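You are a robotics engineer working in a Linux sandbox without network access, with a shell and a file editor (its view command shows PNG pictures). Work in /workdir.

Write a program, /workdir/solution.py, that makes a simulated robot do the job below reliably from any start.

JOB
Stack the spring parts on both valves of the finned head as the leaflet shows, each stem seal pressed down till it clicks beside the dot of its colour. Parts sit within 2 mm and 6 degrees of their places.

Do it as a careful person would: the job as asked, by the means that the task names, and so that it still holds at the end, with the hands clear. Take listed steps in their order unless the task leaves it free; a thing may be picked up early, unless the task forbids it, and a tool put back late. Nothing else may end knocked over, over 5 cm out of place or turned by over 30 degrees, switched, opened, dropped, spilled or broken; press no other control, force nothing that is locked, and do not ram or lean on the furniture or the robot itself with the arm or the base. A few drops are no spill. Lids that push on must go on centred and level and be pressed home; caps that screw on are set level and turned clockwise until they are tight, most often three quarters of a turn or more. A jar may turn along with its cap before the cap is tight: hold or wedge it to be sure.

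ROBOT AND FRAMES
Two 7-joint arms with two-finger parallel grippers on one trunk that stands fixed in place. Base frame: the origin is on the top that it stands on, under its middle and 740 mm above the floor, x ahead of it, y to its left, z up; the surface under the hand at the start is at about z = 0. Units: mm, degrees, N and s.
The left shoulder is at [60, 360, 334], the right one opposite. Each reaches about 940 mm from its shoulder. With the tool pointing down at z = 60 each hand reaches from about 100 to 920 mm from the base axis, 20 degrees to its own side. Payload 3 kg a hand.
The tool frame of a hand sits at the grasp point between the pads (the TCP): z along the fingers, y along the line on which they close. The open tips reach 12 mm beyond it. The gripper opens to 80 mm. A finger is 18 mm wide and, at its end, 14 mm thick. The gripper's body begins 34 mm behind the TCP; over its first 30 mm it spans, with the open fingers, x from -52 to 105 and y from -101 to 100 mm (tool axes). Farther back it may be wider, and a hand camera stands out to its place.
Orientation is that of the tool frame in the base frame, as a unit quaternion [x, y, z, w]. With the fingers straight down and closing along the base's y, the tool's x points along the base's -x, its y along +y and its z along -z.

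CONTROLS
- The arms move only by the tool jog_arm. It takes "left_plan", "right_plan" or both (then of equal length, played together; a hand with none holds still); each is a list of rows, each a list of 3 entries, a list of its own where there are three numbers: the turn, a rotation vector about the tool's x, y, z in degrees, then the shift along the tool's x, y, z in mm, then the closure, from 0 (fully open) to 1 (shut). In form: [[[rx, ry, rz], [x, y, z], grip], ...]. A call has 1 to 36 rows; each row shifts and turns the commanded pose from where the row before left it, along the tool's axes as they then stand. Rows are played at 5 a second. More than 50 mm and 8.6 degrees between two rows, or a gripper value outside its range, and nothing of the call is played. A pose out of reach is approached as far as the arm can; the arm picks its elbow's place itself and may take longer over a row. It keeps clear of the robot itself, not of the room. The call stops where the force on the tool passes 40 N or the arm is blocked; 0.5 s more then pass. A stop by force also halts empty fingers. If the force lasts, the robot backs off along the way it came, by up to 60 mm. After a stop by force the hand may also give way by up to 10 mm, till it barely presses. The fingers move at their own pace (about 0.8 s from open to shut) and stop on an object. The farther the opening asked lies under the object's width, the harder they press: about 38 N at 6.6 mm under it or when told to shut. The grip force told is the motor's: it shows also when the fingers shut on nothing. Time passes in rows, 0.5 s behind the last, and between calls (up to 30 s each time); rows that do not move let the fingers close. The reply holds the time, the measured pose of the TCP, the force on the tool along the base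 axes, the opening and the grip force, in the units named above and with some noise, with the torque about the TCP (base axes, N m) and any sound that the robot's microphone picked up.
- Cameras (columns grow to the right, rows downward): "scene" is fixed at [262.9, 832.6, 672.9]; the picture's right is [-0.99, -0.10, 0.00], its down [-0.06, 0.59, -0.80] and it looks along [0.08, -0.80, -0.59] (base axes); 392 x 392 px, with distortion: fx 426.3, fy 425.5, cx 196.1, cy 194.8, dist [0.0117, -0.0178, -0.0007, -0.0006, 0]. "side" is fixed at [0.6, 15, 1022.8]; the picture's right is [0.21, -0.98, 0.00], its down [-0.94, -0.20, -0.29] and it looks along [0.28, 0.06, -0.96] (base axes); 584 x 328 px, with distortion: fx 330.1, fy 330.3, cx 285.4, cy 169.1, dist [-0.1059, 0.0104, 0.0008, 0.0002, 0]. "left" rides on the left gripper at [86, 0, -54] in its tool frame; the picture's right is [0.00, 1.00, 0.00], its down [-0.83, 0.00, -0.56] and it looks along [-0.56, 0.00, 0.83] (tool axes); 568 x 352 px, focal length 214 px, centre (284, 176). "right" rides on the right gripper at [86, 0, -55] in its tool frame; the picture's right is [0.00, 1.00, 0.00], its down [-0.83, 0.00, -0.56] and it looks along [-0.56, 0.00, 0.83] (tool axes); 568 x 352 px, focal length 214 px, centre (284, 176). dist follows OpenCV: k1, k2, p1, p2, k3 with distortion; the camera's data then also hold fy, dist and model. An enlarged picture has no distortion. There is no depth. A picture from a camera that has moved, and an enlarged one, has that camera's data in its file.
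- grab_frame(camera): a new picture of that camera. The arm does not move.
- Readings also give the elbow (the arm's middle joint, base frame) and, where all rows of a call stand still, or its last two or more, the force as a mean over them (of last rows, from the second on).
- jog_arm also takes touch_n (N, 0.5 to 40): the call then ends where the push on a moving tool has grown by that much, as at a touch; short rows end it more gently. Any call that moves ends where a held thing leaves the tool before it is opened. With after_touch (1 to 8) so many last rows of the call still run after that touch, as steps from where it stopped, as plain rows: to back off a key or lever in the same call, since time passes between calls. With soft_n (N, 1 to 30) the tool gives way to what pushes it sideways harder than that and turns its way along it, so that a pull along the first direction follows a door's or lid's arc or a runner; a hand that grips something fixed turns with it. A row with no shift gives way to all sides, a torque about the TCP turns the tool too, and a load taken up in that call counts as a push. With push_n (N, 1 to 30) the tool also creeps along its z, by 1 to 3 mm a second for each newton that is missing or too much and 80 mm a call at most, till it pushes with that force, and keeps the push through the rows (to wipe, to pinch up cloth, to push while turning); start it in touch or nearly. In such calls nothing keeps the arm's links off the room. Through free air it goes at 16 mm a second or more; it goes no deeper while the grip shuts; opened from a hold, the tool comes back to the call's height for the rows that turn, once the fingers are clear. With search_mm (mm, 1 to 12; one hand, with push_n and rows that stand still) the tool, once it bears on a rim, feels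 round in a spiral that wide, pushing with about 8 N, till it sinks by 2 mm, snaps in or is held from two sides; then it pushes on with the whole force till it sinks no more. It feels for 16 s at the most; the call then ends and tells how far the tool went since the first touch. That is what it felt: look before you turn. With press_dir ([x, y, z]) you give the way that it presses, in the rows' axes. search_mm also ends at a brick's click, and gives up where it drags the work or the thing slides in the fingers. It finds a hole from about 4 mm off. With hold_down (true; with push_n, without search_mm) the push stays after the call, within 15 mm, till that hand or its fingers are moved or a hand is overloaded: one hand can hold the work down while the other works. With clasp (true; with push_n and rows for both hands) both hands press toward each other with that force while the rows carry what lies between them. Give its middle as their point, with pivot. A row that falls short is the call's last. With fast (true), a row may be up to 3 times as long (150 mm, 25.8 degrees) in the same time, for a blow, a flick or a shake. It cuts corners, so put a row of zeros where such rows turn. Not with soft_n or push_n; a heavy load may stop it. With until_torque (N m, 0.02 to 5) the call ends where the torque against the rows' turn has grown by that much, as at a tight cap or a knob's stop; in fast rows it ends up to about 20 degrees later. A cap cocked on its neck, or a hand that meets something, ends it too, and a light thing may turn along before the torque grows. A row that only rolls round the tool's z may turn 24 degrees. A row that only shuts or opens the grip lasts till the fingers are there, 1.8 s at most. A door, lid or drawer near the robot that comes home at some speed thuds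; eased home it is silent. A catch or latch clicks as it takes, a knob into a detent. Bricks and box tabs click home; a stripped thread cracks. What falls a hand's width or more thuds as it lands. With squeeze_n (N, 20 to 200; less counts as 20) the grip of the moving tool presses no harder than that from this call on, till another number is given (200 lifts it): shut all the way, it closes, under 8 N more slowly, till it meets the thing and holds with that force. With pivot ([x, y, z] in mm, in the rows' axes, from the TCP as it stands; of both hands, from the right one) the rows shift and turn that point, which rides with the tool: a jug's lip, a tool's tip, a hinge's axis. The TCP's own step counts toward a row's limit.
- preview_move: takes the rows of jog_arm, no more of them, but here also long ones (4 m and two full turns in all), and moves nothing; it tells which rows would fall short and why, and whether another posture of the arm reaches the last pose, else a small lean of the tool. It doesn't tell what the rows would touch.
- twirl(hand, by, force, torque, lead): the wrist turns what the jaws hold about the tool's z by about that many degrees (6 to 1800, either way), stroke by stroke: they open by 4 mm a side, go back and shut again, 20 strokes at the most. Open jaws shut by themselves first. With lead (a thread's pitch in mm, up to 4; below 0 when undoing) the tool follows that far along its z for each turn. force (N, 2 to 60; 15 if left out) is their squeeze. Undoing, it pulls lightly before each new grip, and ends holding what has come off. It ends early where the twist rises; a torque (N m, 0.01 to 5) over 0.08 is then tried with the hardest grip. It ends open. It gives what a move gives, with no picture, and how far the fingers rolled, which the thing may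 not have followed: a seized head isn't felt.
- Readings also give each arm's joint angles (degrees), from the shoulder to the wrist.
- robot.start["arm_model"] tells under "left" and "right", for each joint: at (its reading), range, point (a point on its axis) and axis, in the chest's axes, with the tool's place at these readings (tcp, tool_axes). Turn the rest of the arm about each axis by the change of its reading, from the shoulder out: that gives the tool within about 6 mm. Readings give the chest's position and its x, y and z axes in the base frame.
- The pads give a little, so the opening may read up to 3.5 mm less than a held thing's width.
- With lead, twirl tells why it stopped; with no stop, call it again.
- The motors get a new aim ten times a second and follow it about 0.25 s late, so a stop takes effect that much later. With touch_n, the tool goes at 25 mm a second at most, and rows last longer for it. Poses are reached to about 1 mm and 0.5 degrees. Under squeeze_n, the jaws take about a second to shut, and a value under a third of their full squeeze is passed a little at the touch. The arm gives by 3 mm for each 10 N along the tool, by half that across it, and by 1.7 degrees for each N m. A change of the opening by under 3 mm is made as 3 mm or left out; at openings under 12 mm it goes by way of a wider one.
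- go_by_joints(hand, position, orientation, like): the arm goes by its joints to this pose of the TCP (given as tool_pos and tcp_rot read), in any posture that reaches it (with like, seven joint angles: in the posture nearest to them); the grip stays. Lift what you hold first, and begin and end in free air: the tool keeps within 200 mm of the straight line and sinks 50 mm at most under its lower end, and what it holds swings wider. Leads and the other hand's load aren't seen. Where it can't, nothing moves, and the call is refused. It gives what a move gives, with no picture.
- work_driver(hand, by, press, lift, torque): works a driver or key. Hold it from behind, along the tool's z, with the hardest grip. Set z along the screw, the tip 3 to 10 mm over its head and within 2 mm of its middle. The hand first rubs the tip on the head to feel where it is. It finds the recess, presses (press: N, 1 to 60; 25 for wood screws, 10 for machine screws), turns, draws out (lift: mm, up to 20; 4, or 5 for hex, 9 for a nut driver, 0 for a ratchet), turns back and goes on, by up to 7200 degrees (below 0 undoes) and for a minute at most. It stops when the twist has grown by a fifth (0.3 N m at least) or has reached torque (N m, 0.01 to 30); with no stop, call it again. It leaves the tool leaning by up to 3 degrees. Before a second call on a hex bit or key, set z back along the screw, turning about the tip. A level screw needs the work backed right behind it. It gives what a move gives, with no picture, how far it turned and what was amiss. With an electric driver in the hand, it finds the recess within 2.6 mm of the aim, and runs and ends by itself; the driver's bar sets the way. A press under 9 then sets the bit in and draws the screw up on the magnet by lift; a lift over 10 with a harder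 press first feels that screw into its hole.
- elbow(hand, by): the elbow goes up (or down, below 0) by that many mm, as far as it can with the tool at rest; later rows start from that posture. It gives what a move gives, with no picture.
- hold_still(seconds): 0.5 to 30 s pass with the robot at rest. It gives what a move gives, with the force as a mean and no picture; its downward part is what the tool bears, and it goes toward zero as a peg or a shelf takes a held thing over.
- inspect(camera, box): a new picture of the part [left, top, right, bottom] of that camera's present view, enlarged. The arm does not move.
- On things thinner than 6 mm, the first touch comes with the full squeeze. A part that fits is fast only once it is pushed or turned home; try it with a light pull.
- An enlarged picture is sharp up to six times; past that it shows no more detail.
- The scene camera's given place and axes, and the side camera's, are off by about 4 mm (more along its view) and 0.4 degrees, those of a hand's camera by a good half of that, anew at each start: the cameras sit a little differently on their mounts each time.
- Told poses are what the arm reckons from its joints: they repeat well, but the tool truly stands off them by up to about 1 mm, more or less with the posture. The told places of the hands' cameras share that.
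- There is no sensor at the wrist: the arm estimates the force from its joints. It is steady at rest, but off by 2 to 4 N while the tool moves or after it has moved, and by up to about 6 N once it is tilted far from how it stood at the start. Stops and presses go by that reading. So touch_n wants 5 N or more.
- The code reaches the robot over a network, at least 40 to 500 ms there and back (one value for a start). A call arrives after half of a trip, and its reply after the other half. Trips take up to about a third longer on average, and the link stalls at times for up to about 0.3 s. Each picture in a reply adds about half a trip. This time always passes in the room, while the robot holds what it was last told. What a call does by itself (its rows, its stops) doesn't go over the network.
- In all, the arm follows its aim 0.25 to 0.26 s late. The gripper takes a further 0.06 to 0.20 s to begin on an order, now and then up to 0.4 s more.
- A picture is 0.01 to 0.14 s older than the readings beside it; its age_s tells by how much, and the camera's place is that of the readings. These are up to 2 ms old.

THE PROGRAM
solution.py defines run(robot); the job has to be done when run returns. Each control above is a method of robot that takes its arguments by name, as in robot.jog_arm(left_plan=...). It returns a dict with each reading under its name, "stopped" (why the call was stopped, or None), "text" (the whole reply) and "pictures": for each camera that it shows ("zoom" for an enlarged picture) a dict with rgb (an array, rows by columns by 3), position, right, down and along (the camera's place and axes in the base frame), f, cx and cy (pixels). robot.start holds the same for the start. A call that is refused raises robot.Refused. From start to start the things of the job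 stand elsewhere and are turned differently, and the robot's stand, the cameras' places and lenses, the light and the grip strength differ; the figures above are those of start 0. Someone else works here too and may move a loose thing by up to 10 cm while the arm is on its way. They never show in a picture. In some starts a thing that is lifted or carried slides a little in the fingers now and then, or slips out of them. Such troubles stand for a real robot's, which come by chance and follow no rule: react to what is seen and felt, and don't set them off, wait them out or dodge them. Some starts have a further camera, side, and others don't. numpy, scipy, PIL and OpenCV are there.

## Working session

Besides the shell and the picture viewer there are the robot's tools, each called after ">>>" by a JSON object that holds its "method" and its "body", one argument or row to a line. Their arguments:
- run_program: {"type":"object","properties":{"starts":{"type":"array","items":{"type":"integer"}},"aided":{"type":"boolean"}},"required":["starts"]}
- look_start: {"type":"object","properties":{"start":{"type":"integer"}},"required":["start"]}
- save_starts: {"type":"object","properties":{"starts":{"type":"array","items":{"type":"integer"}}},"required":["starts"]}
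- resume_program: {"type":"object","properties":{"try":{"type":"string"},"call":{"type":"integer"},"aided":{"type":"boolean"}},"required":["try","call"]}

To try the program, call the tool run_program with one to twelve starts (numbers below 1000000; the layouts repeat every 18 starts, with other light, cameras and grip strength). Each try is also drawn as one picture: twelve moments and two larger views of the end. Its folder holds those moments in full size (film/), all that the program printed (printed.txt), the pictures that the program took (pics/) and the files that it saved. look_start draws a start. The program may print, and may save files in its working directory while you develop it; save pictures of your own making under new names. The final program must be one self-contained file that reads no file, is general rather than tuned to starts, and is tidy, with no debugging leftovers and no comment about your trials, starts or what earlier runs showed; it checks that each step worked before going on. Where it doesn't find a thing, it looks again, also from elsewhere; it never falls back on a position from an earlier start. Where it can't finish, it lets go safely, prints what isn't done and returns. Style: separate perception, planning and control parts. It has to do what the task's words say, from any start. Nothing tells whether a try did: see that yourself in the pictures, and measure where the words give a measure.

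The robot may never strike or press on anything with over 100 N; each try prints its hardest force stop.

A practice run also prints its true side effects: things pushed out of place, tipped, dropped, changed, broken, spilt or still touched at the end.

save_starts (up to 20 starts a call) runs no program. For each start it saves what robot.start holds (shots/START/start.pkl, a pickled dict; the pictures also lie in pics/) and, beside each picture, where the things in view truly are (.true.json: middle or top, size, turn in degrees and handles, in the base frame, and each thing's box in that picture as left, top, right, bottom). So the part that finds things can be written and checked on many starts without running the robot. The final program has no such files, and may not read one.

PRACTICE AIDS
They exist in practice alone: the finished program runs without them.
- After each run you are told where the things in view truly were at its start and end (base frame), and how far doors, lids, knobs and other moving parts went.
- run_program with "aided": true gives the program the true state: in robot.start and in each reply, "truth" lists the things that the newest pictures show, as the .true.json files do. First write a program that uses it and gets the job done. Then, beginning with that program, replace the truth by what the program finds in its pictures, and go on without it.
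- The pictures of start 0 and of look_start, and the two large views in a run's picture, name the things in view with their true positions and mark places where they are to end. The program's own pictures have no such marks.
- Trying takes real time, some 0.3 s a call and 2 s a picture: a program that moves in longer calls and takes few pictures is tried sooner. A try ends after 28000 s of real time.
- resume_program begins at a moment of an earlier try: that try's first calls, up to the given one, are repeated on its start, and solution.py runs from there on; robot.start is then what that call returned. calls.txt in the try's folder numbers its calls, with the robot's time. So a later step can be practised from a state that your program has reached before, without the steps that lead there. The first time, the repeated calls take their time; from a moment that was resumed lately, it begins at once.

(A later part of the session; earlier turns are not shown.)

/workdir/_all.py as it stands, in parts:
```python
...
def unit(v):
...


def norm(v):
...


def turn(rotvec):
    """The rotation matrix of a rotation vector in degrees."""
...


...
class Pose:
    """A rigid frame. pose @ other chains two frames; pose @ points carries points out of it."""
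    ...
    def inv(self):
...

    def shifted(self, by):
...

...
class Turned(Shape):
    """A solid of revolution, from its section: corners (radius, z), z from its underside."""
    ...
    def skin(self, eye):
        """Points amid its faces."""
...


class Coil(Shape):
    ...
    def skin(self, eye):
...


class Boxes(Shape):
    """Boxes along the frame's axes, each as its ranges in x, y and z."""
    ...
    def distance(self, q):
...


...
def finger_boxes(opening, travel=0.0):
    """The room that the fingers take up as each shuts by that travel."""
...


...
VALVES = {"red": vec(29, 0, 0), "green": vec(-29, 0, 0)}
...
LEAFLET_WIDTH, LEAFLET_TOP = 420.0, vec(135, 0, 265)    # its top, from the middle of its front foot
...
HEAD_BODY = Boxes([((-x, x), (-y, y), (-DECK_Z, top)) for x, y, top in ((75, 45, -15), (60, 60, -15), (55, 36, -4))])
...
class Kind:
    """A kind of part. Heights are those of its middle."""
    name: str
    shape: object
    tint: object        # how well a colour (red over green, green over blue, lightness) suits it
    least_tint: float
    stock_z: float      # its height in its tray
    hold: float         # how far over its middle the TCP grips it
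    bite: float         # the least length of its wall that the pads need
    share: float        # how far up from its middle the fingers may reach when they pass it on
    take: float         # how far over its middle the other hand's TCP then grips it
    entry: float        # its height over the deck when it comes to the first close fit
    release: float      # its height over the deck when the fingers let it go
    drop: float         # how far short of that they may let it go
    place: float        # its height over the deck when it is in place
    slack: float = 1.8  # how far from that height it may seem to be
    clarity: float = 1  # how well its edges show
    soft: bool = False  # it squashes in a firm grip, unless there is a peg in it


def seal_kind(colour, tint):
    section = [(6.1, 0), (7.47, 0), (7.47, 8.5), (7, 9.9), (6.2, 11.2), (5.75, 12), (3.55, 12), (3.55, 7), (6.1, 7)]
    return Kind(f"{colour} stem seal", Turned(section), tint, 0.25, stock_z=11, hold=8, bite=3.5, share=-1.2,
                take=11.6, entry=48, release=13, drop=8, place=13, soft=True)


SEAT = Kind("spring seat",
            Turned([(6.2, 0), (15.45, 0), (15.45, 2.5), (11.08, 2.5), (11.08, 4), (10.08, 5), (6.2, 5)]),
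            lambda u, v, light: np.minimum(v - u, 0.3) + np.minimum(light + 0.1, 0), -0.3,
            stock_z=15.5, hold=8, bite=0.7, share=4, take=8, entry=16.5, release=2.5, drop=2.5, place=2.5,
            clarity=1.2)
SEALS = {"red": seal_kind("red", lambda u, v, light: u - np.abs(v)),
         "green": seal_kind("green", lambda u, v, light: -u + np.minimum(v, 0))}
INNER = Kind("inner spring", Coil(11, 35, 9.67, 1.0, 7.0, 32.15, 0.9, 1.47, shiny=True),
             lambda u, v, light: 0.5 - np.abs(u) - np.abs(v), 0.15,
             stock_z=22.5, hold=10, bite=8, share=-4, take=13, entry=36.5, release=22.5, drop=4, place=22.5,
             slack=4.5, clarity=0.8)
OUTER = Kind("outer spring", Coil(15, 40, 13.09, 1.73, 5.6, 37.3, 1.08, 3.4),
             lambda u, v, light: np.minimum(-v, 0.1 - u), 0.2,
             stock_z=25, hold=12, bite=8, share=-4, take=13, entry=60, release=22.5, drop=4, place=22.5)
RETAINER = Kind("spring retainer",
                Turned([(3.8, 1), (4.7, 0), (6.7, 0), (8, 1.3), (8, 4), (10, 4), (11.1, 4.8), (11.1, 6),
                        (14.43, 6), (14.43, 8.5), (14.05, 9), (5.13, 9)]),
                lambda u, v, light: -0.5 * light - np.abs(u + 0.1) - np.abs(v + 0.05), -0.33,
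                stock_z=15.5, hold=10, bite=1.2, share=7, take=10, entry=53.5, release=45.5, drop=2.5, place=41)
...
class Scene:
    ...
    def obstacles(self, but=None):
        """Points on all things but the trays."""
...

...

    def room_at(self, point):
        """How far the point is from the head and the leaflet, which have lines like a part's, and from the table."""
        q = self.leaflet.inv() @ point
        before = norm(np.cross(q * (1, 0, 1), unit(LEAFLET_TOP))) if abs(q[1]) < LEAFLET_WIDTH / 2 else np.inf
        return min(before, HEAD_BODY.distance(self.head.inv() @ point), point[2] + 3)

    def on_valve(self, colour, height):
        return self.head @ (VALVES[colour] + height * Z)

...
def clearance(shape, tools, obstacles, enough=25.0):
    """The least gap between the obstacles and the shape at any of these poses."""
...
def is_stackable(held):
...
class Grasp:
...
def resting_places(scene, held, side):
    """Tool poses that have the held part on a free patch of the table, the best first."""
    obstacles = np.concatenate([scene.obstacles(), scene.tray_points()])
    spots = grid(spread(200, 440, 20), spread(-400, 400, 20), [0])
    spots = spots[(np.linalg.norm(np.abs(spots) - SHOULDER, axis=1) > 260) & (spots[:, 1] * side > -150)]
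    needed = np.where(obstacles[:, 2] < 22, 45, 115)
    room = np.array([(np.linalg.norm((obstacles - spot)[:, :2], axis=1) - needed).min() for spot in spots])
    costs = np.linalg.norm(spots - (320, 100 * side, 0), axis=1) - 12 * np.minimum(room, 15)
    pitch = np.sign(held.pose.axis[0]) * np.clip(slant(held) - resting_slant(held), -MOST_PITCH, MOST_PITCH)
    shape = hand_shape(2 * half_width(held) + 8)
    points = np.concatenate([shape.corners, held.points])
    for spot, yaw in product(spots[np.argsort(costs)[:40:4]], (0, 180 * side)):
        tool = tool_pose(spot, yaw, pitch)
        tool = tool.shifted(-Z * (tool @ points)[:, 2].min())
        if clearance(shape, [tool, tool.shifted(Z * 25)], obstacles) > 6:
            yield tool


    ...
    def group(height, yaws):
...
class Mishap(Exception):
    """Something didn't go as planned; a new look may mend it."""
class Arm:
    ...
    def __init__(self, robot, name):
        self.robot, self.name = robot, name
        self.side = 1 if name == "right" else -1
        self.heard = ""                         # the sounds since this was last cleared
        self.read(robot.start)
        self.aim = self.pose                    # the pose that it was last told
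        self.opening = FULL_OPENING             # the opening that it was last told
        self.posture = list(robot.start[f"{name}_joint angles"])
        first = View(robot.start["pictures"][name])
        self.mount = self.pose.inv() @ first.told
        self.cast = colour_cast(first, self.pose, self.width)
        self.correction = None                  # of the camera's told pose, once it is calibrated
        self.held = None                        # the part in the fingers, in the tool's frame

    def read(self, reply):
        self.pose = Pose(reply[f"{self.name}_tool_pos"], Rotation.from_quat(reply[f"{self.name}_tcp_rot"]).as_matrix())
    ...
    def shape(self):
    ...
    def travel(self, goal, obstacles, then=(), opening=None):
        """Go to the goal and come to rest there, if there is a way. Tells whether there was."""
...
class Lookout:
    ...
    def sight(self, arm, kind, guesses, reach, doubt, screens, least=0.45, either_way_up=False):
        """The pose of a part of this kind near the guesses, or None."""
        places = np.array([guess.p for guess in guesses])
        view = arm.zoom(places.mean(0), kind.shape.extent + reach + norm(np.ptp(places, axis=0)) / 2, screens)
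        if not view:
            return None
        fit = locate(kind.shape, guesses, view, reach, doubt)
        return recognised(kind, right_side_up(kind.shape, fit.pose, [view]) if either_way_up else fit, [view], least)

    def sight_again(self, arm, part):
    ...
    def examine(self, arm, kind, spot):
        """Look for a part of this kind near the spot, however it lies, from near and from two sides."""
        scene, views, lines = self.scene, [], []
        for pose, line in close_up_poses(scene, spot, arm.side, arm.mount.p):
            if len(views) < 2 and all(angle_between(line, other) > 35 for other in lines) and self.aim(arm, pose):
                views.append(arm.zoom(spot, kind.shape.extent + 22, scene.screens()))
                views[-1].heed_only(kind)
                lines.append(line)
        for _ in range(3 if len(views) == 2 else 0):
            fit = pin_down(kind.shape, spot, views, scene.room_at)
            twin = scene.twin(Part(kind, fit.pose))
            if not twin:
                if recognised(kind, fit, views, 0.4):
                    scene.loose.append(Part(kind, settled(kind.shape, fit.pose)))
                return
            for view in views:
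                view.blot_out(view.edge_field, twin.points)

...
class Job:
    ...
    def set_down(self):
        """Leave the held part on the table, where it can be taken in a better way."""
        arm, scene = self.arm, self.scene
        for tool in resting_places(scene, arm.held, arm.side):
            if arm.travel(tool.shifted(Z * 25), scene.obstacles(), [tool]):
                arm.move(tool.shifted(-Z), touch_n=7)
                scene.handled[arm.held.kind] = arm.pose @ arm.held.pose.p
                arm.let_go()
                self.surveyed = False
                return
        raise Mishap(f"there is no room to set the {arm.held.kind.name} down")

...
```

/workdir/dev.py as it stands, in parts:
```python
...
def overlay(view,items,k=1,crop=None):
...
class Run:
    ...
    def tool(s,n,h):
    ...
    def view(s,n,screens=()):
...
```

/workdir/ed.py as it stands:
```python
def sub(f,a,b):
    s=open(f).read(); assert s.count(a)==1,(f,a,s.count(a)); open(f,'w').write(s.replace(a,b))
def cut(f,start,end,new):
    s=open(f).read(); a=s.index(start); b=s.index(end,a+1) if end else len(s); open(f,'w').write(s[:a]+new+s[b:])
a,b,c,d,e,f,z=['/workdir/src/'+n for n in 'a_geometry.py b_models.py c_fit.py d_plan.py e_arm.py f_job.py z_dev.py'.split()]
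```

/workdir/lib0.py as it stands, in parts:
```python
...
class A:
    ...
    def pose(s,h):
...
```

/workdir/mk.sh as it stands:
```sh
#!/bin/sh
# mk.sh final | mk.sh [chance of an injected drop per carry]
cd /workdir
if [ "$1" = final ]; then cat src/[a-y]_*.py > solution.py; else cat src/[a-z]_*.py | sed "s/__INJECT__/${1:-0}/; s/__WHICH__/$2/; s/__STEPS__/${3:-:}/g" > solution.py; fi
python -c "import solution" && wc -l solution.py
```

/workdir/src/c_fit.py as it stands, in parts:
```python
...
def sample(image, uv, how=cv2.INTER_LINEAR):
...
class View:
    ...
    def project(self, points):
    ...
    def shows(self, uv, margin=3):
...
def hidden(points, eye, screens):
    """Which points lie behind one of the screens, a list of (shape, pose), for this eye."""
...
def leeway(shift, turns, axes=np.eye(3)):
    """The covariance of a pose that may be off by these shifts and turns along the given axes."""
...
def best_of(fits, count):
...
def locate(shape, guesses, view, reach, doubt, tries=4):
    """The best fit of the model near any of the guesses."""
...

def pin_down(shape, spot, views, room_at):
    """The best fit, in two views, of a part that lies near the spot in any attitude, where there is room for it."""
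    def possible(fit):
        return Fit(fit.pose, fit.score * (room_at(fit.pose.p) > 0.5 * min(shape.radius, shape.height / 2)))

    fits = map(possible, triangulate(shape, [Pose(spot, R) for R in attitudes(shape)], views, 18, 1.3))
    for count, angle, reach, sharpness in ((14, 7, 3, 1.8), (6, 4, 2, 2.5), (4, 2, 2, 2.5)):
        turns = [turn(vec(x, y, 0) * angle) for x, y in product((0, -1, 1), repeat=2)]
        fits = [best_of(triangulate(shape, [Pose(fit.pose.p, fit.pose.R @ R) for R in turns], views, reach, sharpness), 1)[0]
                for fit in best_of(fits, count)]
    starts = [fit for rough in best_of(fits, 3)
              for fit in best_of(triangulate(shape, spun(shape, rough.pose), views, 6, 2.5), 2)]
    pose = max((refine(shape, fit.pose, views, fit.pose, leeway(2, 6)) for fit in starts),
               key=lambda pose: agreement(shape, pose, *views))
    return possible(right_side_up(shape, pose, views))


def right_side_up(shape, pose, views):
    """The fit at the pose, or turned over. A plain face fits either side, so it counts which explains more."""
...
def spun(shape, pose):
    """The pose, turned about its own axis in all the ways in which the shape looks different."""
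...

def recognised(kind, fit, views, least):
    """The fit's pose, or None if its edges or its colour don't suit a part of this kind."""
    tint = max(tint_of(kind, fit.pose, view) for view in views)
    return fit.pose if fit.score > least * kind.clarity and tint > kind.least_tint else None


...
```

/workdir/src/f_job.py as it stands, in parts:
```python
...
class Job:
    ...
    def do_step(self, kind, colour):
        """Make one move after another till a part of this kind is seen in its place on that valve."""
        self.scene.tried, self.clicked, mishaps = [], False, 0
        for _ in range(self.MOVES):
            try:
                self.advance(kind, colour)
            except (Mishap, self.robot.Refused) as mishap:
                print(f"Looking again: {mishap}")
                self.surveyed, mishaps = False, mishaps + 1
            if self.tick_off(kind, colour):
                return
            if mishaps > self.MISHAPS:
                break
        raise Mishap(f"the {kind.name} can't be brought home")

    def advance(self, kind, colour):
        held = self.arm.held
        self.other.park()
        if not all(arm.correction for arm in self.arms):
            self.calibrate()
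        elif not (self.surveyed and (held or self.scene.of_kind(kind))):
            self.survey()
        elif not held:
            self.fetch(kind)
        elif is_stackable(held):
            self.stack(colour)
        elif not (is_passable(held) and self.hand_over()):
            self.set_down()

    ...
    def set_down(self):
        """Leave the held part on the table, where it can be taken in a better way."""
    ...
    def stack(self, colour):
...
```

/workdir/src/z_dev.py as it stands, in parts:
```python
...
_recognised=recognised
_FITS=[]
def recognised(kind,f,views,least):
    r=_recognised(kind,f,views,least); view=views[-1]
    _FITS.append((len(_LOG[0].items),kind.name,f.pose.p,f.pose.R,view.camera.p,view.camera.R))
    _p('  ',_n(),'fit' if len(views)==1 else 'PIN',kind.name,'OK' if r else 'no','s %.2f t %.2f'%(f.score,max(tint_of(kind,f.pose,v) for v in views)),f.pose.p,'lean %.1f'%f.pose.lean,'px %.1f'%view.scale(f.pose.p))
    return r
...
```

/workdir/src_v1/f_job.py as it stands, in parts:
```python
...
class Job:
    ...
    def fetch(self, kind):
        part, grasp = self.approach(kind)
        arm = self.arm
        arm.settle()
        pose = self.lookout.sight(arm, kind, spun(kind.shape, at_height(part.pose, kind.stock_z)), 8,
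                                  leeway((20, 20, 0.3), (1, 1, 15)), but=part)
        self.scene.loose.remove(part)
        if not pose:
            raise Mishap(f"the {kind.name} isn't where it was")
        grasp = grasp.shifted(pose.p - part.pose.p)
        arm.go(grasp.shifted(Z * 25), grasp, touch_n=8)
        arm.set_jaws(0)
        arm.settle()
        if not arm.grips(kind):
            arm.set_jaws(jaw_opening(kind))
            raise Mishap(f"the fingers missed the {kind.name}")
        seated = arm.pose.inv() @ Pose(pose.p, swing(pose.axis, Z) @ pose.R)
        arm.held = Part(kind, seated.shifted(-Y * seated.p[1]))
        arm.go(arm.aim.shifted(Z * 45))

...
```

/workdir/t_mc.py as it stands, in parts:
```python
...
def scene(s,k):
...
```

View /workdir/v/a.png

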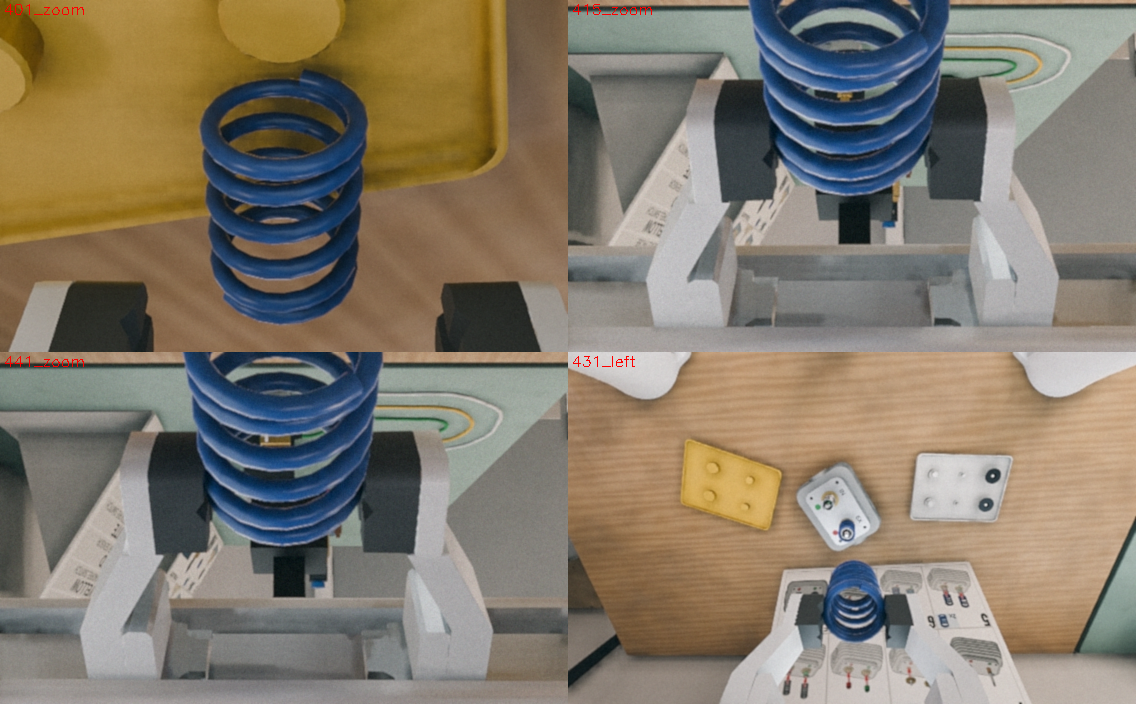

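```bash
cd /workdir && cat > t_h.py <<'E'
from dev import *
import time
r=Run(35,11)
v=r.view(383); tool=v.tool
res=[]
t0=time.time()
for tilt in range(-90,91,10):
  for x in (-5,-15,-25):
    p0=tool@Pose((x,0,10),turn(Y*tilt))
    f=locate(OUTER.shape,spun(OUTER.shape,p0)[::2],v,12,leeway((2,0.5,10),(1,5,1),tool.R),tries=2)
    res.append(f)
for f in best_of(res,8):
    h=tool.inv()@f.pose; print('%.2f'%f.score,h.p,h.axis)
print(time.time()-t0)
f=best_of(res,1)[0]
cv2.imwrite('v/a.png',overlay(v,[(OUTER.shape,f.pose)],4,40))
E
python t_h.py
```

```text
0.46 [-5.32 -0.1  15.98] [-0.5   0.    0.87]
0.43 [-14.66  -0.1   21.49] [-0.66 -0.    0.75]
0.43 [-14.79  -0.35  17.87] [-0.77 -0.    0.64]
0.41 [-4.02  0.18 12.82] [-0.87 -0.01  0.49]
0.41 [-16.04  -0.07  23.92] [-0.49 -0.    0.87]
0.40 [-13.86   0.15  22.66] [ 1.   -0.   -0.03]
0.39 [-4.93 -0.52 12.04] [-0.64  0.01  0.77]
0.39 [-4.97  0.11 15.92] [-0.98  0.    0.21]
6.200799465179443
```

```bash
cd /workdir && cat > t_h.py <<'E'
from dev import *
import time
r=Run(35,11)
tool,w=r.tool(367,'left')
v=r.view(368,[(Boxes(finger_boxes(w)),tool)])
res=[]
t0=time.time()
for tilt in range(-90,0,8):
  for x in (-5,-10,-15,-20,-25,-30):
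    p0=tool@Pose((0,0,4),turn(Y*tilt))@Pose((0,0,-x))
    f=locate(OUTER.shape,spun(OUTER.shape,p0)[::2],v,8,leeway((3,0.5,3),(1,5,1),tool.R),tries=2)
    res.append(f)
for f in best_of(res,8):
    h=tool.inv()@f.pose; print('%.2f'%f.score,h.p,h.axis)
print(time.time()-t0)
f=best_of(res,1)[0]
cv2.imwrite('v/a.png',overlay(v,[(OUTER.shape,f.pose)],2))
E
python t_h.py
```

```text
0.53 [-6.82  1.2  18.58] [-0.45  0.01  0.89]
0.51 [-3.91  0.96 17.53] [-0.44 -0.    0.9 ]
0.50 [-8.89  1.14 21.62] [-0.43  0.    0.9 ]
0.49 [-13.64   1.12  25.55] [-0.57  0.    0.82]
0.48 [-17.03   0.96  30.59] [-0.67  0.    0.74]
0.47 [-10.83   0.99  24.81] [-0.42 -0.01  0.91]
0.47 [-0.69  1.04 14.04] [-0.44  0.01  0.9 ]
0.47 [-10.94   1.12  27.18] [-0.3   0.    0.95]
10.400125980377197
```

```bash
cd /workdir && grep -A70 'STEP spring retainer red' runs/035_start13/trace.txt | cut -c1-170 | head -75; cat t_side.py | head -60
```

```text
STEP spring retainer red #327 t [386.1]
 survey right #335
   #340 head OK s 0.88 [184.32 -20.09  58.03] -90.36 px 2.5
   #341 tray s 0.72 [249.94 208.54   0.  ] 90.1 d [ 0.01 -0.2   0.  ]
   #342 tray s 0.73 [ 225.69 -244.93    0.  ] -92.4 d [-1.08 -0.33  0.  ]
    previews 2 failed 1
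 grasp #347 right [222.43 264.02  25.5 ] yaw 15 tilt 0 open 12 inhand [ 0.  0. 10.] slant 0 bite 2.5
   #348 fit spring retainer OK s 0.82 t 0.15 [221.9  263.86  15.61] lean 0.2 px 7.5
    shut #353 27.4 34.7
 INJECTED DROP #356 14 16 [187.37 -24.98 133.28]
!! MISHAP #358 the spring retainer slipped out of the fingers
 survey right #362
   #367 head OK s 0.88 [184.28 -19.89  58.02] -90.33 px 2.5
   #368 tray s 0.69 [249.78 208.47   0.  ] 90.1 d [-0.16 -0.07  0.  ]
   #369 tray s 0.77 [ 225.58 -244.36    0.  ] -92.4 d [-0.12  0.57  0.  ]
 examine spring retainer [222.43 264.02  15.5 ] #369
   #377 PIN spring retainer no s 0.14 t -0.31 [219.84 264.56  10.68] lean 140.5 px 4.5
 examine spring retainer [200.49 -24.49  62.5 ] #377
   #385 PIN spring retainer OK s 0.58 t 0.32 [199.92 -24.3   62.53] lean 179.8 px 4.3
 grasp #389 right [278.38 264.02  25.5 ] yaw 0 tilt 0 open 12 inhand [ 0.  0. 10.] slant 0 bite 2.5
   #390 fit spring retainer OK s 0.83 t 0.15 [277.85 264.26  15.64] lean 0.1 px 7.5
    shut #395 28.1 35.1
 INJECTED DROP #398 1 17 [277.9  263.7  114.13]
!! MISHAP #400 the spring retainer slipped out of the fingers
 survey right #404
   #409 head OK s 0.87 [184.43 -20.12  58.01] -90.39 px 2.5
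   #410 tray s 0.65 [249.86 208.03   0.  ] 90.0 d [ 0.08 -0.44  0.  ]
   #411 tray s 0.75 [ 225.62 -244.71    0.  ] -92.5 d [ 0.04 -0.35  0.  ]
 examine spring retainer [278.38 264.02  15.5 ] #411
   #419 PIN spring retainer OK s 0.69 t 0.38 [278.17 263.14  15.62] lean 0.5 px 4.6
 grasp #423 right [278.17 263.14  25.62] yaw 30 tilt 0 open 12 inhand [ 0.  0. 10.] slant 0 bite 2.5
   #424 fit spring retainer OK s 0.82 t 0.19 [278.29 263.4   15.73] lean 0.1 px 7.5
    shut #429 28.1 35.3
 carry yaw 0 w 28.1 inhand [-0.5   0.    9.87]
   #434 head OK s 0.87 [184.38 -19.83  57.96] -90.37 px 2.8
    #435 held s 0.84 [-0.59 -0.41  9.68] tilt [ 1.17 -0.15] kept [-0.59 -0.41  9.68]
    #439 right {'touch_n': 14} [183.6, -48.4, 113.4] F [1.3, -0.5, -0.7] w 28.1 34.7  
   #443 head OK s 0.86 [184.53 -19.94  57.98] -90.39 px 2.8
   #444 fit spring retainer OK s 0.85 t 0.13 [184.33 -49.01  99.33] lean 0.2 px 6.7
STEP spring retainer green #444 t [555.1]
!! MISHAP #444 no hand can get at the spring retainer
 survey right #448
   #453 head OK s 0.88 [184.09 -20.17  58.03] -90.36 px 2.5
   #454 tray s 0.70 [249.8  207.43   0.  ] 89.8 d [-0.07 -0.61  0.  ]
   #455 tray s 0.75 [ 225.27 -244.79    0.  ] -92.4 d [-0.35 -0.08  0.  ]
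 examine spring retainer [184.2  -48.83  98.96] #455
   #463 PIN spring retainer OK s 0.72 t 0.10 [185.83 -50.14  57.59] lean 11.2 px 3.9
!! MISHAP #463 no hand can get at the spring retainer
 survey right #466
   #471 head OK s 0.86 [184.68 -19.72  58.02] -90.37 px 2.5
   #472 tray s 0.70 [250.46 207.78   0.  ] 89.8 d [0.66 0.35 0.  ]
   #473 tray s 0.77 [ 225.9  -244.27    0.  ] -92.5 d [0.63 0.53 0.  ]
 examine spring retainer [184.2  -48.83  98.96] #473
   #481 PIN spring retainer OK s 0.60 t -0.02 [179.48 -50.3   91.48] lean 33.9 px 4.5
 survey left #489
   #494 head OK s 0.87 [184.59 -20.01  58.03] -90.22 px 2.5
   #495 tray s 0.67 [249.76 207.87   0.  ] 90.0 d [-0.69  0.09  0.  ]
   #496 tray s 0.77 [ 226.47 -244.31    0.  ] -92.3 d [ 0.58 -0.05  0.  ]
 grasp #499 left [184.79 -49.71  99.93] yaw 14 tilt 32 open 12 inhand [ 0.  0. 10.] slant 2 bite 2.5
   #500 fit spring retainer OK s 0.49 t -0.33 [180.42 -50.16  91.48] lean 33.8 px 7.5
    shut #505 28.5 35.1
 INJECTED DROP #508 4 7 [184.98  -0.65 140.99]
!! MISHAP #510 the spring retainer slipped out of the fingers
 survey left #515
   #520 head OK s 0.88 [184.94 -19.99  58.  ] -90.21 px 2.5
   #521 tray s 0.68 [250.13 207.84   0.  ] 90.0 d [ 0.36 -0.03  0.  ]
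   #522 tray s 0.76 [ 226.83 -244.51    0.  ] -92.3 d [ 0.36 -0.2   0.  ]
 examine spring retainer [179.48 -50.3   91.48] #522
   #530 PIN spring retainer no s 0.28 t -0.07 [185.65 -51.32  84.51] lean 38.5 px 4.5
 examine spring retainer [342.  -22.   15.5] #530
   #538 PIN spring retainer no s 0.36 t -0.33 [340.23 -20.37  38.15] lean 177.0 px 5.2
from dd import *
import re
cv2.setNumThreads(1)
# (kind, views, pose, label)
def collect():
    out=[]
    inv={(33,2):(462,467,487),(33,5):(534,539,559),(33,11):(547,573)}
    for run in (31,32,33):
        for d in sorted(glob.glob(f'runs/{run:03d}_start*')):
            st=int(d.split('start')[1]); R=Run(run,st); L=open(d+'/trace.txt').read()
            seen=set()
            for m in re.finditer(r'#(\d+) (fit|PIN) (spring seat|spring retainer|\w+ stem seal) OK s ([\d.]+)',L):
                n=int(m[1]); k=K[m[3]]; f=[f for f in R.fits if f[0]==n and f[1]==k.name][-1]; pose=Pose(f[2],f[3])
                key=(k.name,m[2],tuple((pose.p//3).astype(int)))
                if key in seen or (k is SEAT and float(m[4])<0.5) or pose.p[2]<0: continue
                if m[2]=='fit' and not(90>pose.p[2]>55 or pose.p[2]>95 and pose.p[2]<110) : continue
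                seen.add(key)
                ns=[n] if m[2]=='fit' else sorted(c for c in R.fs if c<=n)[-2:]
                if n in inv.get((run,st),()): pose=pose.flipped().shifted(pose.axis*k.shape.wall.sum())
                vs=[R.view(c) for c in ns]
                out.append((f'{run}/{st}#{n} {m[2]}',k,vs,pose))
            for m in re.finditer(r'STEP ([\w ]+) (red|green) #(\d+)|#(\d+) held s ([\d.]+) \[(.*?)\] tilt \[(.*?)\]',L):
                if m[1]: k=K[m[1]]; continue
                if k.shape.reversible: continue
                n=int(m[4]); v=R.view(n); p=vec(*map(float,m[6].split())); t=vec(*map(float,m[7].split()),0)
                pose=v.tool@Pose(p,turn(t)@DOWN)
                if (run,st,n) in ((33,2,478),(33,5,550),(33,11,564)): pose=pose.flipped().shifted(pose.axis*k.shape.wall.sum())
                out.append((f'{run}/{st}#{n} held',k,[v],pose))
    return out
def stats(shape,pose,views):
    s=np.concatenate([support(shape,pose,v) for v in views])
    return s.mean(),(s-0.3).sum(),(s-0.15).sum()
if __name__=='__main__':
    res={}
    for name,k,vs,pose in collect():
        sh=k.shape
        dd=leeway(2,6) if len(vs)==2 else leeway(1,2)
        a=refine(sh,pose,vs,pose,dd); o=pose.flipped().shifted(pose.axis*sh.wall.sum()); b=refine(sh,o,vs,o,dd)
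        A,B=stats(sh,a,vs),stats(sh,b,vs)
        res.setdefault((k.name.split()[-1],name.split()[-1],pose.lean>90),[]).append((name,A,B))
    for key,v in sorted(res.items()):
        D=np.array([np.subtract(A,B) for _,A,B in v]); print(key,len(v),'min diff',D.min(0),'median',np.median(D,0),'min true mean %.2f'%min(A[0] for _,A,B in v),'max false %.2f'%max(B[0] for _,A,B in v),v[D[:,1].argmin()][0])
```

```bash
cd /workdir && python - <<'E'
import glob,re,collections,numpy as np
d=collections.defaultdict(list)
for f in sorted(glob.glob('runs/0[23]*_start*/trace.txt')):
    k=None
    for l in open(f):
        if l.startswith('STEP'): k=' '.join(l.split()[1:3])
        m=re.search(r'held s (\S+)',l)
        if m: d[k].append((float(m.group(1)),f[5:17]))
for k,v in d.items():
    s=np.array([x[0] for x in v]); print(k,len(s),np.percentile(s,[0,2,5,25,50,100]),sorted(v)[:4])
E
```

```text
spring seat 88 [0.63   0.6748 0.69   0.74   0.77   0.83  ] [(0.63, '027_start7/t'), (0.66, '031_start17/'), (0.68, '023_start0/t'), (0.69, '031_start14/')]
red stem 44 [0.42   0.4458 0.46   0.5    0.67   0.76  ] [(0.42, '029_start3/t'), (0.45, '029_start13/'), (0.46, '029_start4/t'), (0.46, '033_start15/')]
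green stem 36 [0.4    0.421  0.4375 0.49   0.645  0.75  ] [(0.4, '028_start6/t'), (0.43, '029_start4/t'), (0.44, '028_start7/t'), (0.44, '035_start7/t')]
inner spring 57 [0.45  0.46  0.468 0.5   0.55  0.64 ] [(0.45, '030_start6/t'), (0.46, '022_start5/t'), (0.46, '022_start5/t'), (0.47, '022_start5/t')]
outer spring 38 [0.57   0.5774 0.6395 0.7025 0.73   0.78  ] [(0.57, '022_start5/t'), (0.58, '022_start2/t'), (0.65, '030_start12/'), (0.67, '033_start11/')]
spring retainer 37 [0.34   0.3472 0.366  0.72   0.76   0.84  ] [(0.34, '035_start13/'), (0.35, '035_start13/'), (0.37, '033_start5/t'), (0.4, '035_start2/t')]
```

```bash
cd /workdir && python - <<'E'
import glob,re,collections,numpy as np
d=collections.defaultdict(list)
for f in sorted(glob.glob('runs/0[23]*_start*/trace.txt')):
    if int(f[5:8])<27: continue
    for l in open(f):
        m=re.search(r'#(\d+) (fit|PIN) (.*) (OK|no) s (\S+) t (\S+)',l)
        if m and float(m[5])>0.36: d[(m[3],m[2],m[4])].append((float(m[6]),float(m[5]),f[5:17].split('/')[0]+'#'+m[1]))
for k,v in sorted(d.items()):
    s=np.array([x[0] for x in v]); print(k,len(s),np.percentile(s,[0,5,25,50,100]).round(2),sorted(v)[:5] if k[2]=='OK' else '')
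E
```

```text
('green stem seal', 'PIN', 'OK') 28 [0.8  0.83 0.97 1.12 1.83] [(0.8, 0.7, '029_start13#236'), (0.83, 0.65, '035_start11#198'), (0.83, 0.68, '028_start6#210'), (0.89, 0.65, '029_start11#927'), (0.91, 0.68, '028_start7#197')]
('green stem seal', 'PIN', 'no') 23 [-0.72 -0.65 -0.51 -0.01  0.24] 
('green stem seal', 'fit', 'OK') 150 [0.3  0.58 0.77 0.92 1.81] [(0.3, 0.8, '028_start7#169'), (0.49, 0.71, '027_start9#75'), (0.49, 0.72, '030_start9#81'), (0.51, 0.72, '033_start9#82'), (0.55, 0.67, '030_start12#81')]
('inner spring', 'PIN', 'OK') 10 [0.41 0.41 0.45 0.45 0.47] [(0.41, 0.44, '030_start6#503'), (0.42, 0.62, '030_start6#242'), (0.45, 0.61, '033_start5#239'), (0.45, 0.62, '030_start12#272'), (0.45, 0.64, '030_start9#308')]
('inner spring', 'fit', 'OK') 162 [0.32 0.37 0.41 0.43 0.48] [(0.32, 0.55, '033_start2#240'), (0.33, 0.55, '035_start2#249'), (0.33, 0.57, '033_start9#270'), (0.34, 0.66, '032_start4#75'), (0.35, 0.5, '030_start6#247')]
('outer spring', 'PIN', 'OK') 14 [0.39 0.41 0.43 0.44 0.46] [(0.39, 0.44, '033_start5#322'), (0.42, 0.69, '035_start7#306'), (0.43, 0.6, '030_start6#589'), (0.43, 0.62, '030_start12#364'), (0.43, 0.63, '035_start11#350')]
('outer spring', 'fit', 'OK') 171 [0.38 0.39 0.41 0.41 0.46] [(0.38, 0.73, '032_start3#73'), (0.38, 0.74, '032_start3#72'), (0.38, 0.74, '035_start7#280'), (0.39, 0.68, '033_start15#93'), (0.39, 0.69, '030_start15#1044')]
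('red stem seal', 'PIN', 'OK') 45 [0.64 0.67 0.88 0.97 1.1 ] [(0.64, 0.68, '030_start12#166'), (0.66, 0.65, '028_start4#145'), (0.66, 0.68, '028_start11#106'), (0.69, 0.61, '027_start9#266'), (0.75, 0.64, '028_start4#120')]
('red stem seal', 'PIN', 'no') 10 [-0.89 -0.89 -0.74 -0.69 -0.13] 
('red stem seal', 'fit', 'OK') 152 [0.43 0.54 0.68 0.74 1.03] [(0.43, 0.7, '028_start4#150'), (0.48, 0.69, '027_start9#74'), (0.48, 0.75, '028_start4#125'), (0.5, 0.63, '029_start3#135'), (0.5, 0.71, '033_start9#81')]
('spring retainer', 'PIN', 'OK') 44 [-0.32 -0.1   0.28  0.32  0.41] [(-0.32, 0.42, '035_start13#728'), (-0.18, 0.51, '035_start13#596'), (-0.1, 0.44, '035_start13#696'), (-0.08, 0.42, '035_start13#752'), (-0.07, 0.52, '035_start13#565')]
('spring retainer', 'PIN', 'no') 4 [-0.43 -0.4  -0.28 -0.16  0.17] 
('spring retainer', 'fit', 'OK') 190 [-0.33  0.04  0.15  0.23  0.39] [(-0.33, 0.49, '035_start13#500'), (-0.22, 0.45, '035_start13#601'), (-0.19, 0.44, '035_start13#649'), (-0.07, 0.6, '033_start11#552'), (-0.0, 0.87, '035_start16#520')]
('spring retainer', 'fit', 'no') 1 [-0.14 -0.14 -0.14 -0.14 -0.14] 
('spring seat', 'PIN', 'OK') 111 [-0.23  0.11  0.23  0.27  0.3 ] [(-0.23, 0.44, '032_start4#468'), (-0.07, 0.44, '032_start4#441'), (0.01, 0.45, '032_start4#226'), (0.01, 0.64, '031_start14#420'), (0.1, 0.42, '031_start14#310')]
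('spring seat', 'PIN', 'no') 5 [-0.08 -0.07 -0.05 -0.03  0.1 ] 
('spring seat', 'fit', 'OK') 300 [-0.27  0.09  0.19  0.24  0.3 ] [(-0.27, 0.66, '032_start4#412'), (-0.27, 0.7, '032_start4#281'), (-0.12, 0.58, '032_start3#205'), (-0.11, 0.72, '031_start13#472'), (-0.1, 0.72, '031_start14#458')]
```

```bash
cd /workdir && cat > t_t.py <<'E'
from dev import *
import re
K={k.name:k for k in [SEAT,INNER,OUTER,RETAINER,*SEALS.values()]}
def tints(kind,pose,view):
    points = pose @ kind.shape.skin(pose.inv() @ view.camera.p)
    uv = view.project(points)
    keep = view.shows(uv) & ~hidden(points, view.camera.p, [(kind.shape, pose)] + view.screens)
    return np.percentile(kind.tint(*sample(view.colours, uv[keep]).T), [15,30,45,60]) if keep.any() else np.full(4,-9.)
rows={}
for run in (27,28,29,30,31,32,33,35):
    for d in sorted(glob.glob(f'runs/{run:03d}_start*')):
        st=int(d.split('start')[1])
        try: R=Run(run,st)
        except Exception as e: print(d,e); continue
        L=open(d+'/trace.txt').read()
        for m in re.finditer(r'#(\d+) (PIN) ([\w ]+) (OK) s ([\d.]+)',L):
            n=int(m[1]); k=K[m[3]]; f=[f for f in R.fits if f[0]==n and f[1]==k.name][-1]; pose=Pose(f[2],f[3])
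            vs=[R.view(c) for c in sorted(c for c in R.fs if c<=n)[-2:]]
            t=np.max([tints(k,pose,v) for v in vs],0)
            rows.setdefault(k.name,[]).append((t,f'{run}/{st}#{n}',m[5],pose.p))
for k,v in rows.items():
    print(k)
    for t,name,s,p in sorted(v,key=lambda r:r[0][1])[:(18 if 'ret' in k else 8 if 'seat' in k else 3)]: print('  ',t,name,s,p)
E
python t_t.py
```

```text
red stem seal
   [0.01 0.33 0.51 0.68] 27/9#266 0.61 [277.97 109.57  10.91]
   [0.01 0.36 0.45 0.67] 28/11#106 0.68 [319.07 211.19  10.95]
   [0.01 0.36 0.5  0.64] 30/12#166 0.68 [326.34 113.89  11.08]
spring seat
   [-0.38 -0.34 -0.28 -0.23] 32/4#468 0.44 [276.45  48.99  27.59]
   [-0.54 -0.32  0.23  0.26] 32/4#307 0.80 [286.47  63.68   3.09]
   [-0.58 -0.18  0.06  0.11] 32/4#564 0.79 [240.41  97.73   3.17]
   [-0.21 -0.14 -0.1  -0.08] 32/4#441 0.44 [293.65  42.    17.21]
   [-0.19 -0.13  0.14  0.17] 31/13#203 0.77 [266.15 -61.4    3.08]
   [-0.33 -0.12  0.18  0.21] 32/4#261 0.81 [283.12  64.76   2.76]
   [-0.4  -0.11  0.06  0.12] 31/14#453 0.72 [240.38 -43.66   3.15]
   [-0.56 -0.1  -0.04  0.01] 31/14#420 0.64 [238.65 -43.17   2.72]
green stem seal
   [0.06 0.33 0.87 1.03] 29/11#782 0.71 [298.8  -24.82  63.84]
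   [0.03 0.33 0.47 0.84] 35/11#198 0.65 [263.82 212.22  11.22]
   [0.16 0.41 0.73 1.21] 27/9#432 0.73 [199.68 -91.12 103.91]
inner spring
   [-0.21 -0.18  0.38  0.43] 30/15#1676 0.38 [297.19 -44.44  48.32]
   [-0.21 -0.17  0.38  0.44] 30/15#728 0.37 [297.24 -44.58  49.42]
   [-0.21 -0.15  0.36  0.44] 30/15#1269 0.36 [297.67 -44.29  49.51]
outer spring
   [-0.41 -0.25  0.34  0.39] 33/5#322 0.44 [ 317.31 -282.72   22.23]
   [0.06 0.22 0.39 0.41] 30/12#444 0.59 [217.81 -94.16  80.51]
   [0.31 0.35 0.39 0.42] 35/7#306 0.69 [ 253.93 -344.52   25.16]
spring retainer
   [-0.78 -0.58 -0.34 -0.1 ] 35/13#696 0.44 [254.63  12.05  16.2 ]
   [-0.68 -0.56 -0.45 -0.31] 35/13#728 0.42 [286.81  12.72  18.59]
   [-0.45 -0.34 -0.27 -0.18] 35/13#596 0.51 [340.52 -20.63  34.32]
   [-0.46 -0.33 -0.25 -0.12] 35/13#463 0.72 [185.83 -50.14  57.59]
   [-0.34 -0.27 -0.2  -0.07] 35/13#752 0.42 [272.01  11.75  13.25]
   [-0.51 -0.25 -0.14 -0.02] 35/13#645 0.54 [184.57   8.67  95.23]
   [-0.31 -0.21 -0.1  -0.04] 35/13#565 0.52 [184.93 -48.41  85.05]
   [0.09 0.2  0.25 0.28] 33/11#547 0.54 [292.81 -11.46  56.92]
   [0.17 0.21 0.26 0.28] 35/13#800 0.58 [200.41 -20.6   62.23]
   [0.2  0.22 0.22 0.24] 35/16#557 0.70 [382.52 326.16   4.8 ]
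   [0.22 0.24 0.25 0.27] 35/16#448 0.69 [385.44 360.63   4.59]
   [0.22 0.25 0.26 0.29] 35/16#411 0.72 [296.64  35.35   4.92]
   [0.25 0.26 0.27 0.29] 33/15#396 0.66 [181.22 114.27   4.63]
   [0.23 0.26 0.28 0.29] 35/7#474 0.52 [325.54 130.27   9.59]
   [0.22 0.26 0.28 0.33] 35/13#546 0.56 [200.76 -20.82  62.83]
   [0.22 0.27 0.28 0.29] 33/16#392 0.67 [258.86 256.08  15.57]
   [0.23 0.27 0.29 0.32] 33/11#408 0.67 [326.22 224.76  11.17]
   [0.02 0.27 0.3  0.32] 35/13#481 0.60 [179.48 -50.3   91.48]
```

```bash
cd /workdir && python - <<'E'
from ed import *
# tint for strays
sub(b,"""    least_tint: float
""","""    least_tint: float   # what that has to be where such a part is expected
    sure_tint: float    # and where it isn't
""")
sub(b,"""Turned(section), tint, 0.25, stock_z=11, hold=8, bite=3.5, share=-1.2,
                take=11.6, entry=48, release=13, drop=8, place=13, soft=True)""","""Turned(section), tint, 0.25, 0.35, stock_z=11, hold=8, bite=3.5, share=-1.2,
                take=11.6, entry=48, release=13, drop=8, place=13, soft=True)""")
sub(b,"np.minimum(light + 0.1, 0), -0.3,","np.minimum(light + 0.1, 0), -0.3, -0.15,")
sub(b,"0.5 - np.abs(u) - np.abs(v), 0.15,","0.5 - np.abs(u) - np.abs(v), 0.15, 0.25,")
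sub(b,"np.minimum(-v, 0.1 - u), 0.2,","np.minimum(-v, 0.1 - u), 0.2, 0.25,")
sub(b,"np.abs(v + 0.05), -0.33,","np.abs(v + 0.05), -0.33, 0.05,")
sub(c,'''def recognised(kind, fit, views, least):''','''def recognised(kind, fit, views, least_score, least_tint):''')
sub(c,"fit.score > least * kind.clarity and tint > kind.least_tint else None","fit.score > least_score * kind.clarity and tint > least_tint else None")
sub(f,"""        return recognised(kind, right_side_up(kind.shape, fit.pose, [view]) if either_way_up else fit, [view], least)
""","""        if either_way_up:
            fit = right_side_up(kind.shape, fit.pose, [view])
        return recognised(kind, fit, [view], least, kind.least_tint)
""")
sub(f,"recognised(kind, fit, views, 0.4)","recognised(kind, fit, views, 0.4, kind.sure_tint)")
sub(z,"def recognised(kind,f,views,least):\n    r=_recognised(kind,f,views,least)","def recognised(kind,f,views,*least):\n    r=_recognised(kind,f,views,*least)")
# room
cut(d,"    def room_at(self, point):","    def on_valve",'''    def room_for(self, kind, point):
        """Whether a part's middle can be there: clear of the table, the head, what is on its valves and the leaflet."""
        gaps = [point[2] + 3, HEAD_BODY.distance(self.head.inv() @ point)]
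        for off in (point - self.on_valve(colour, kind.place) for colour in VALVES):
            if off[2] < -kind.slack:
                gaps.append(norm(off[:2]) - 7)
        q = self.leaflet.inv() @ point
        if abs(q[1]) < LEAFLET_WIDTH / 2:
            gaps.append(norm(np.cross(q * (1, 0, 1), unit(LEAFLET_TOP))))
        return min(gaps) > 0.5 * min(kind.shape.radius, kind.shape.height / 2)

''')
sub(c,"def pin_down(shape, spot, views, room_at):","def pin_down(shape, spot, views, has_room):")
sub(c,"fit.score * (room_at(fit.pose.p) > 0.5 * min(shape.radius, shape.height / 2)))","fit.score * has_room(fit.pose.p))")
sub(f,"pin_down(kind.shape, spot, views, scene.room_at)","pin_down(kind.shape, spot, views, lambda point: scene.room_for(kind, point))")
# set down by feel
sub(d,"clearance(shape, [tool, tool.shifted(Z * 25)], obstacles) > 6","clearance(shape, [tool.shifted(Z * rise) for rise in (0, 25, 50)], obstacles) > 6")
sub(f,'''        """Leave the held part on the table, where it can be taken in a better way."""''','''        """Lower the held part by feel onto the table, where it can be taken in a better way."""''')
sub(f,"arm.travel(tool.shifted(Z * 25), scene.obstacles(), [tool])","arm.travel(tool.shifted(Z * 50), scene.obstacles(), [tool])")
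E
grep -n "room_at" -r src/*.py *.py | grep -v '^solution\|^_all'
```

```text
(no output)
```

```bash
cd /workdir && python - <<'E'
from ed import *
sub(e,"""        self.held = None                        # the part in the fingers, in the tool's frame
""","""        self.held = None                        # the part in the fingers, in the tool's frame
        self.mishaps = 0                        # since it took that part
""")
sub(e,"""            raise Mishap(f"the fingers missed the {kind.name}")
        self.held = held
""","""            raise Mishap(f"the fingers missed the {kind.name}")
        self.held, self.mishaps = held, 0
""")
sub(f,"""                self.surveyed, mishaps = False, mishaps + 1
""","""                self.surveyed, mishaps = False, mishaps + 1
                self.arm.mishaps += 1
""")
sub(f,"""        elif is_stackable(held):
            self.stack(colour)
""","""        elif self.arm.mishaps > 1:              # the part may have shifted in the fingers unseen
            self.set_down()
        elif is_stackable(held):
            self.stack(colour)
""")
E
./mk.sh 0.6 inner,outer; grep -n "hand_over\|MOVES" src/f_job.py
```

```text
1967 solution.py
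184:    MOVES, MISHAPS = 60, 11                     # the most that one step may take
209:        for _ in range(self.MOVES):
235:        elif not (is_passable(held) and self.hand_over()):
328:    def hand_over(self):
```

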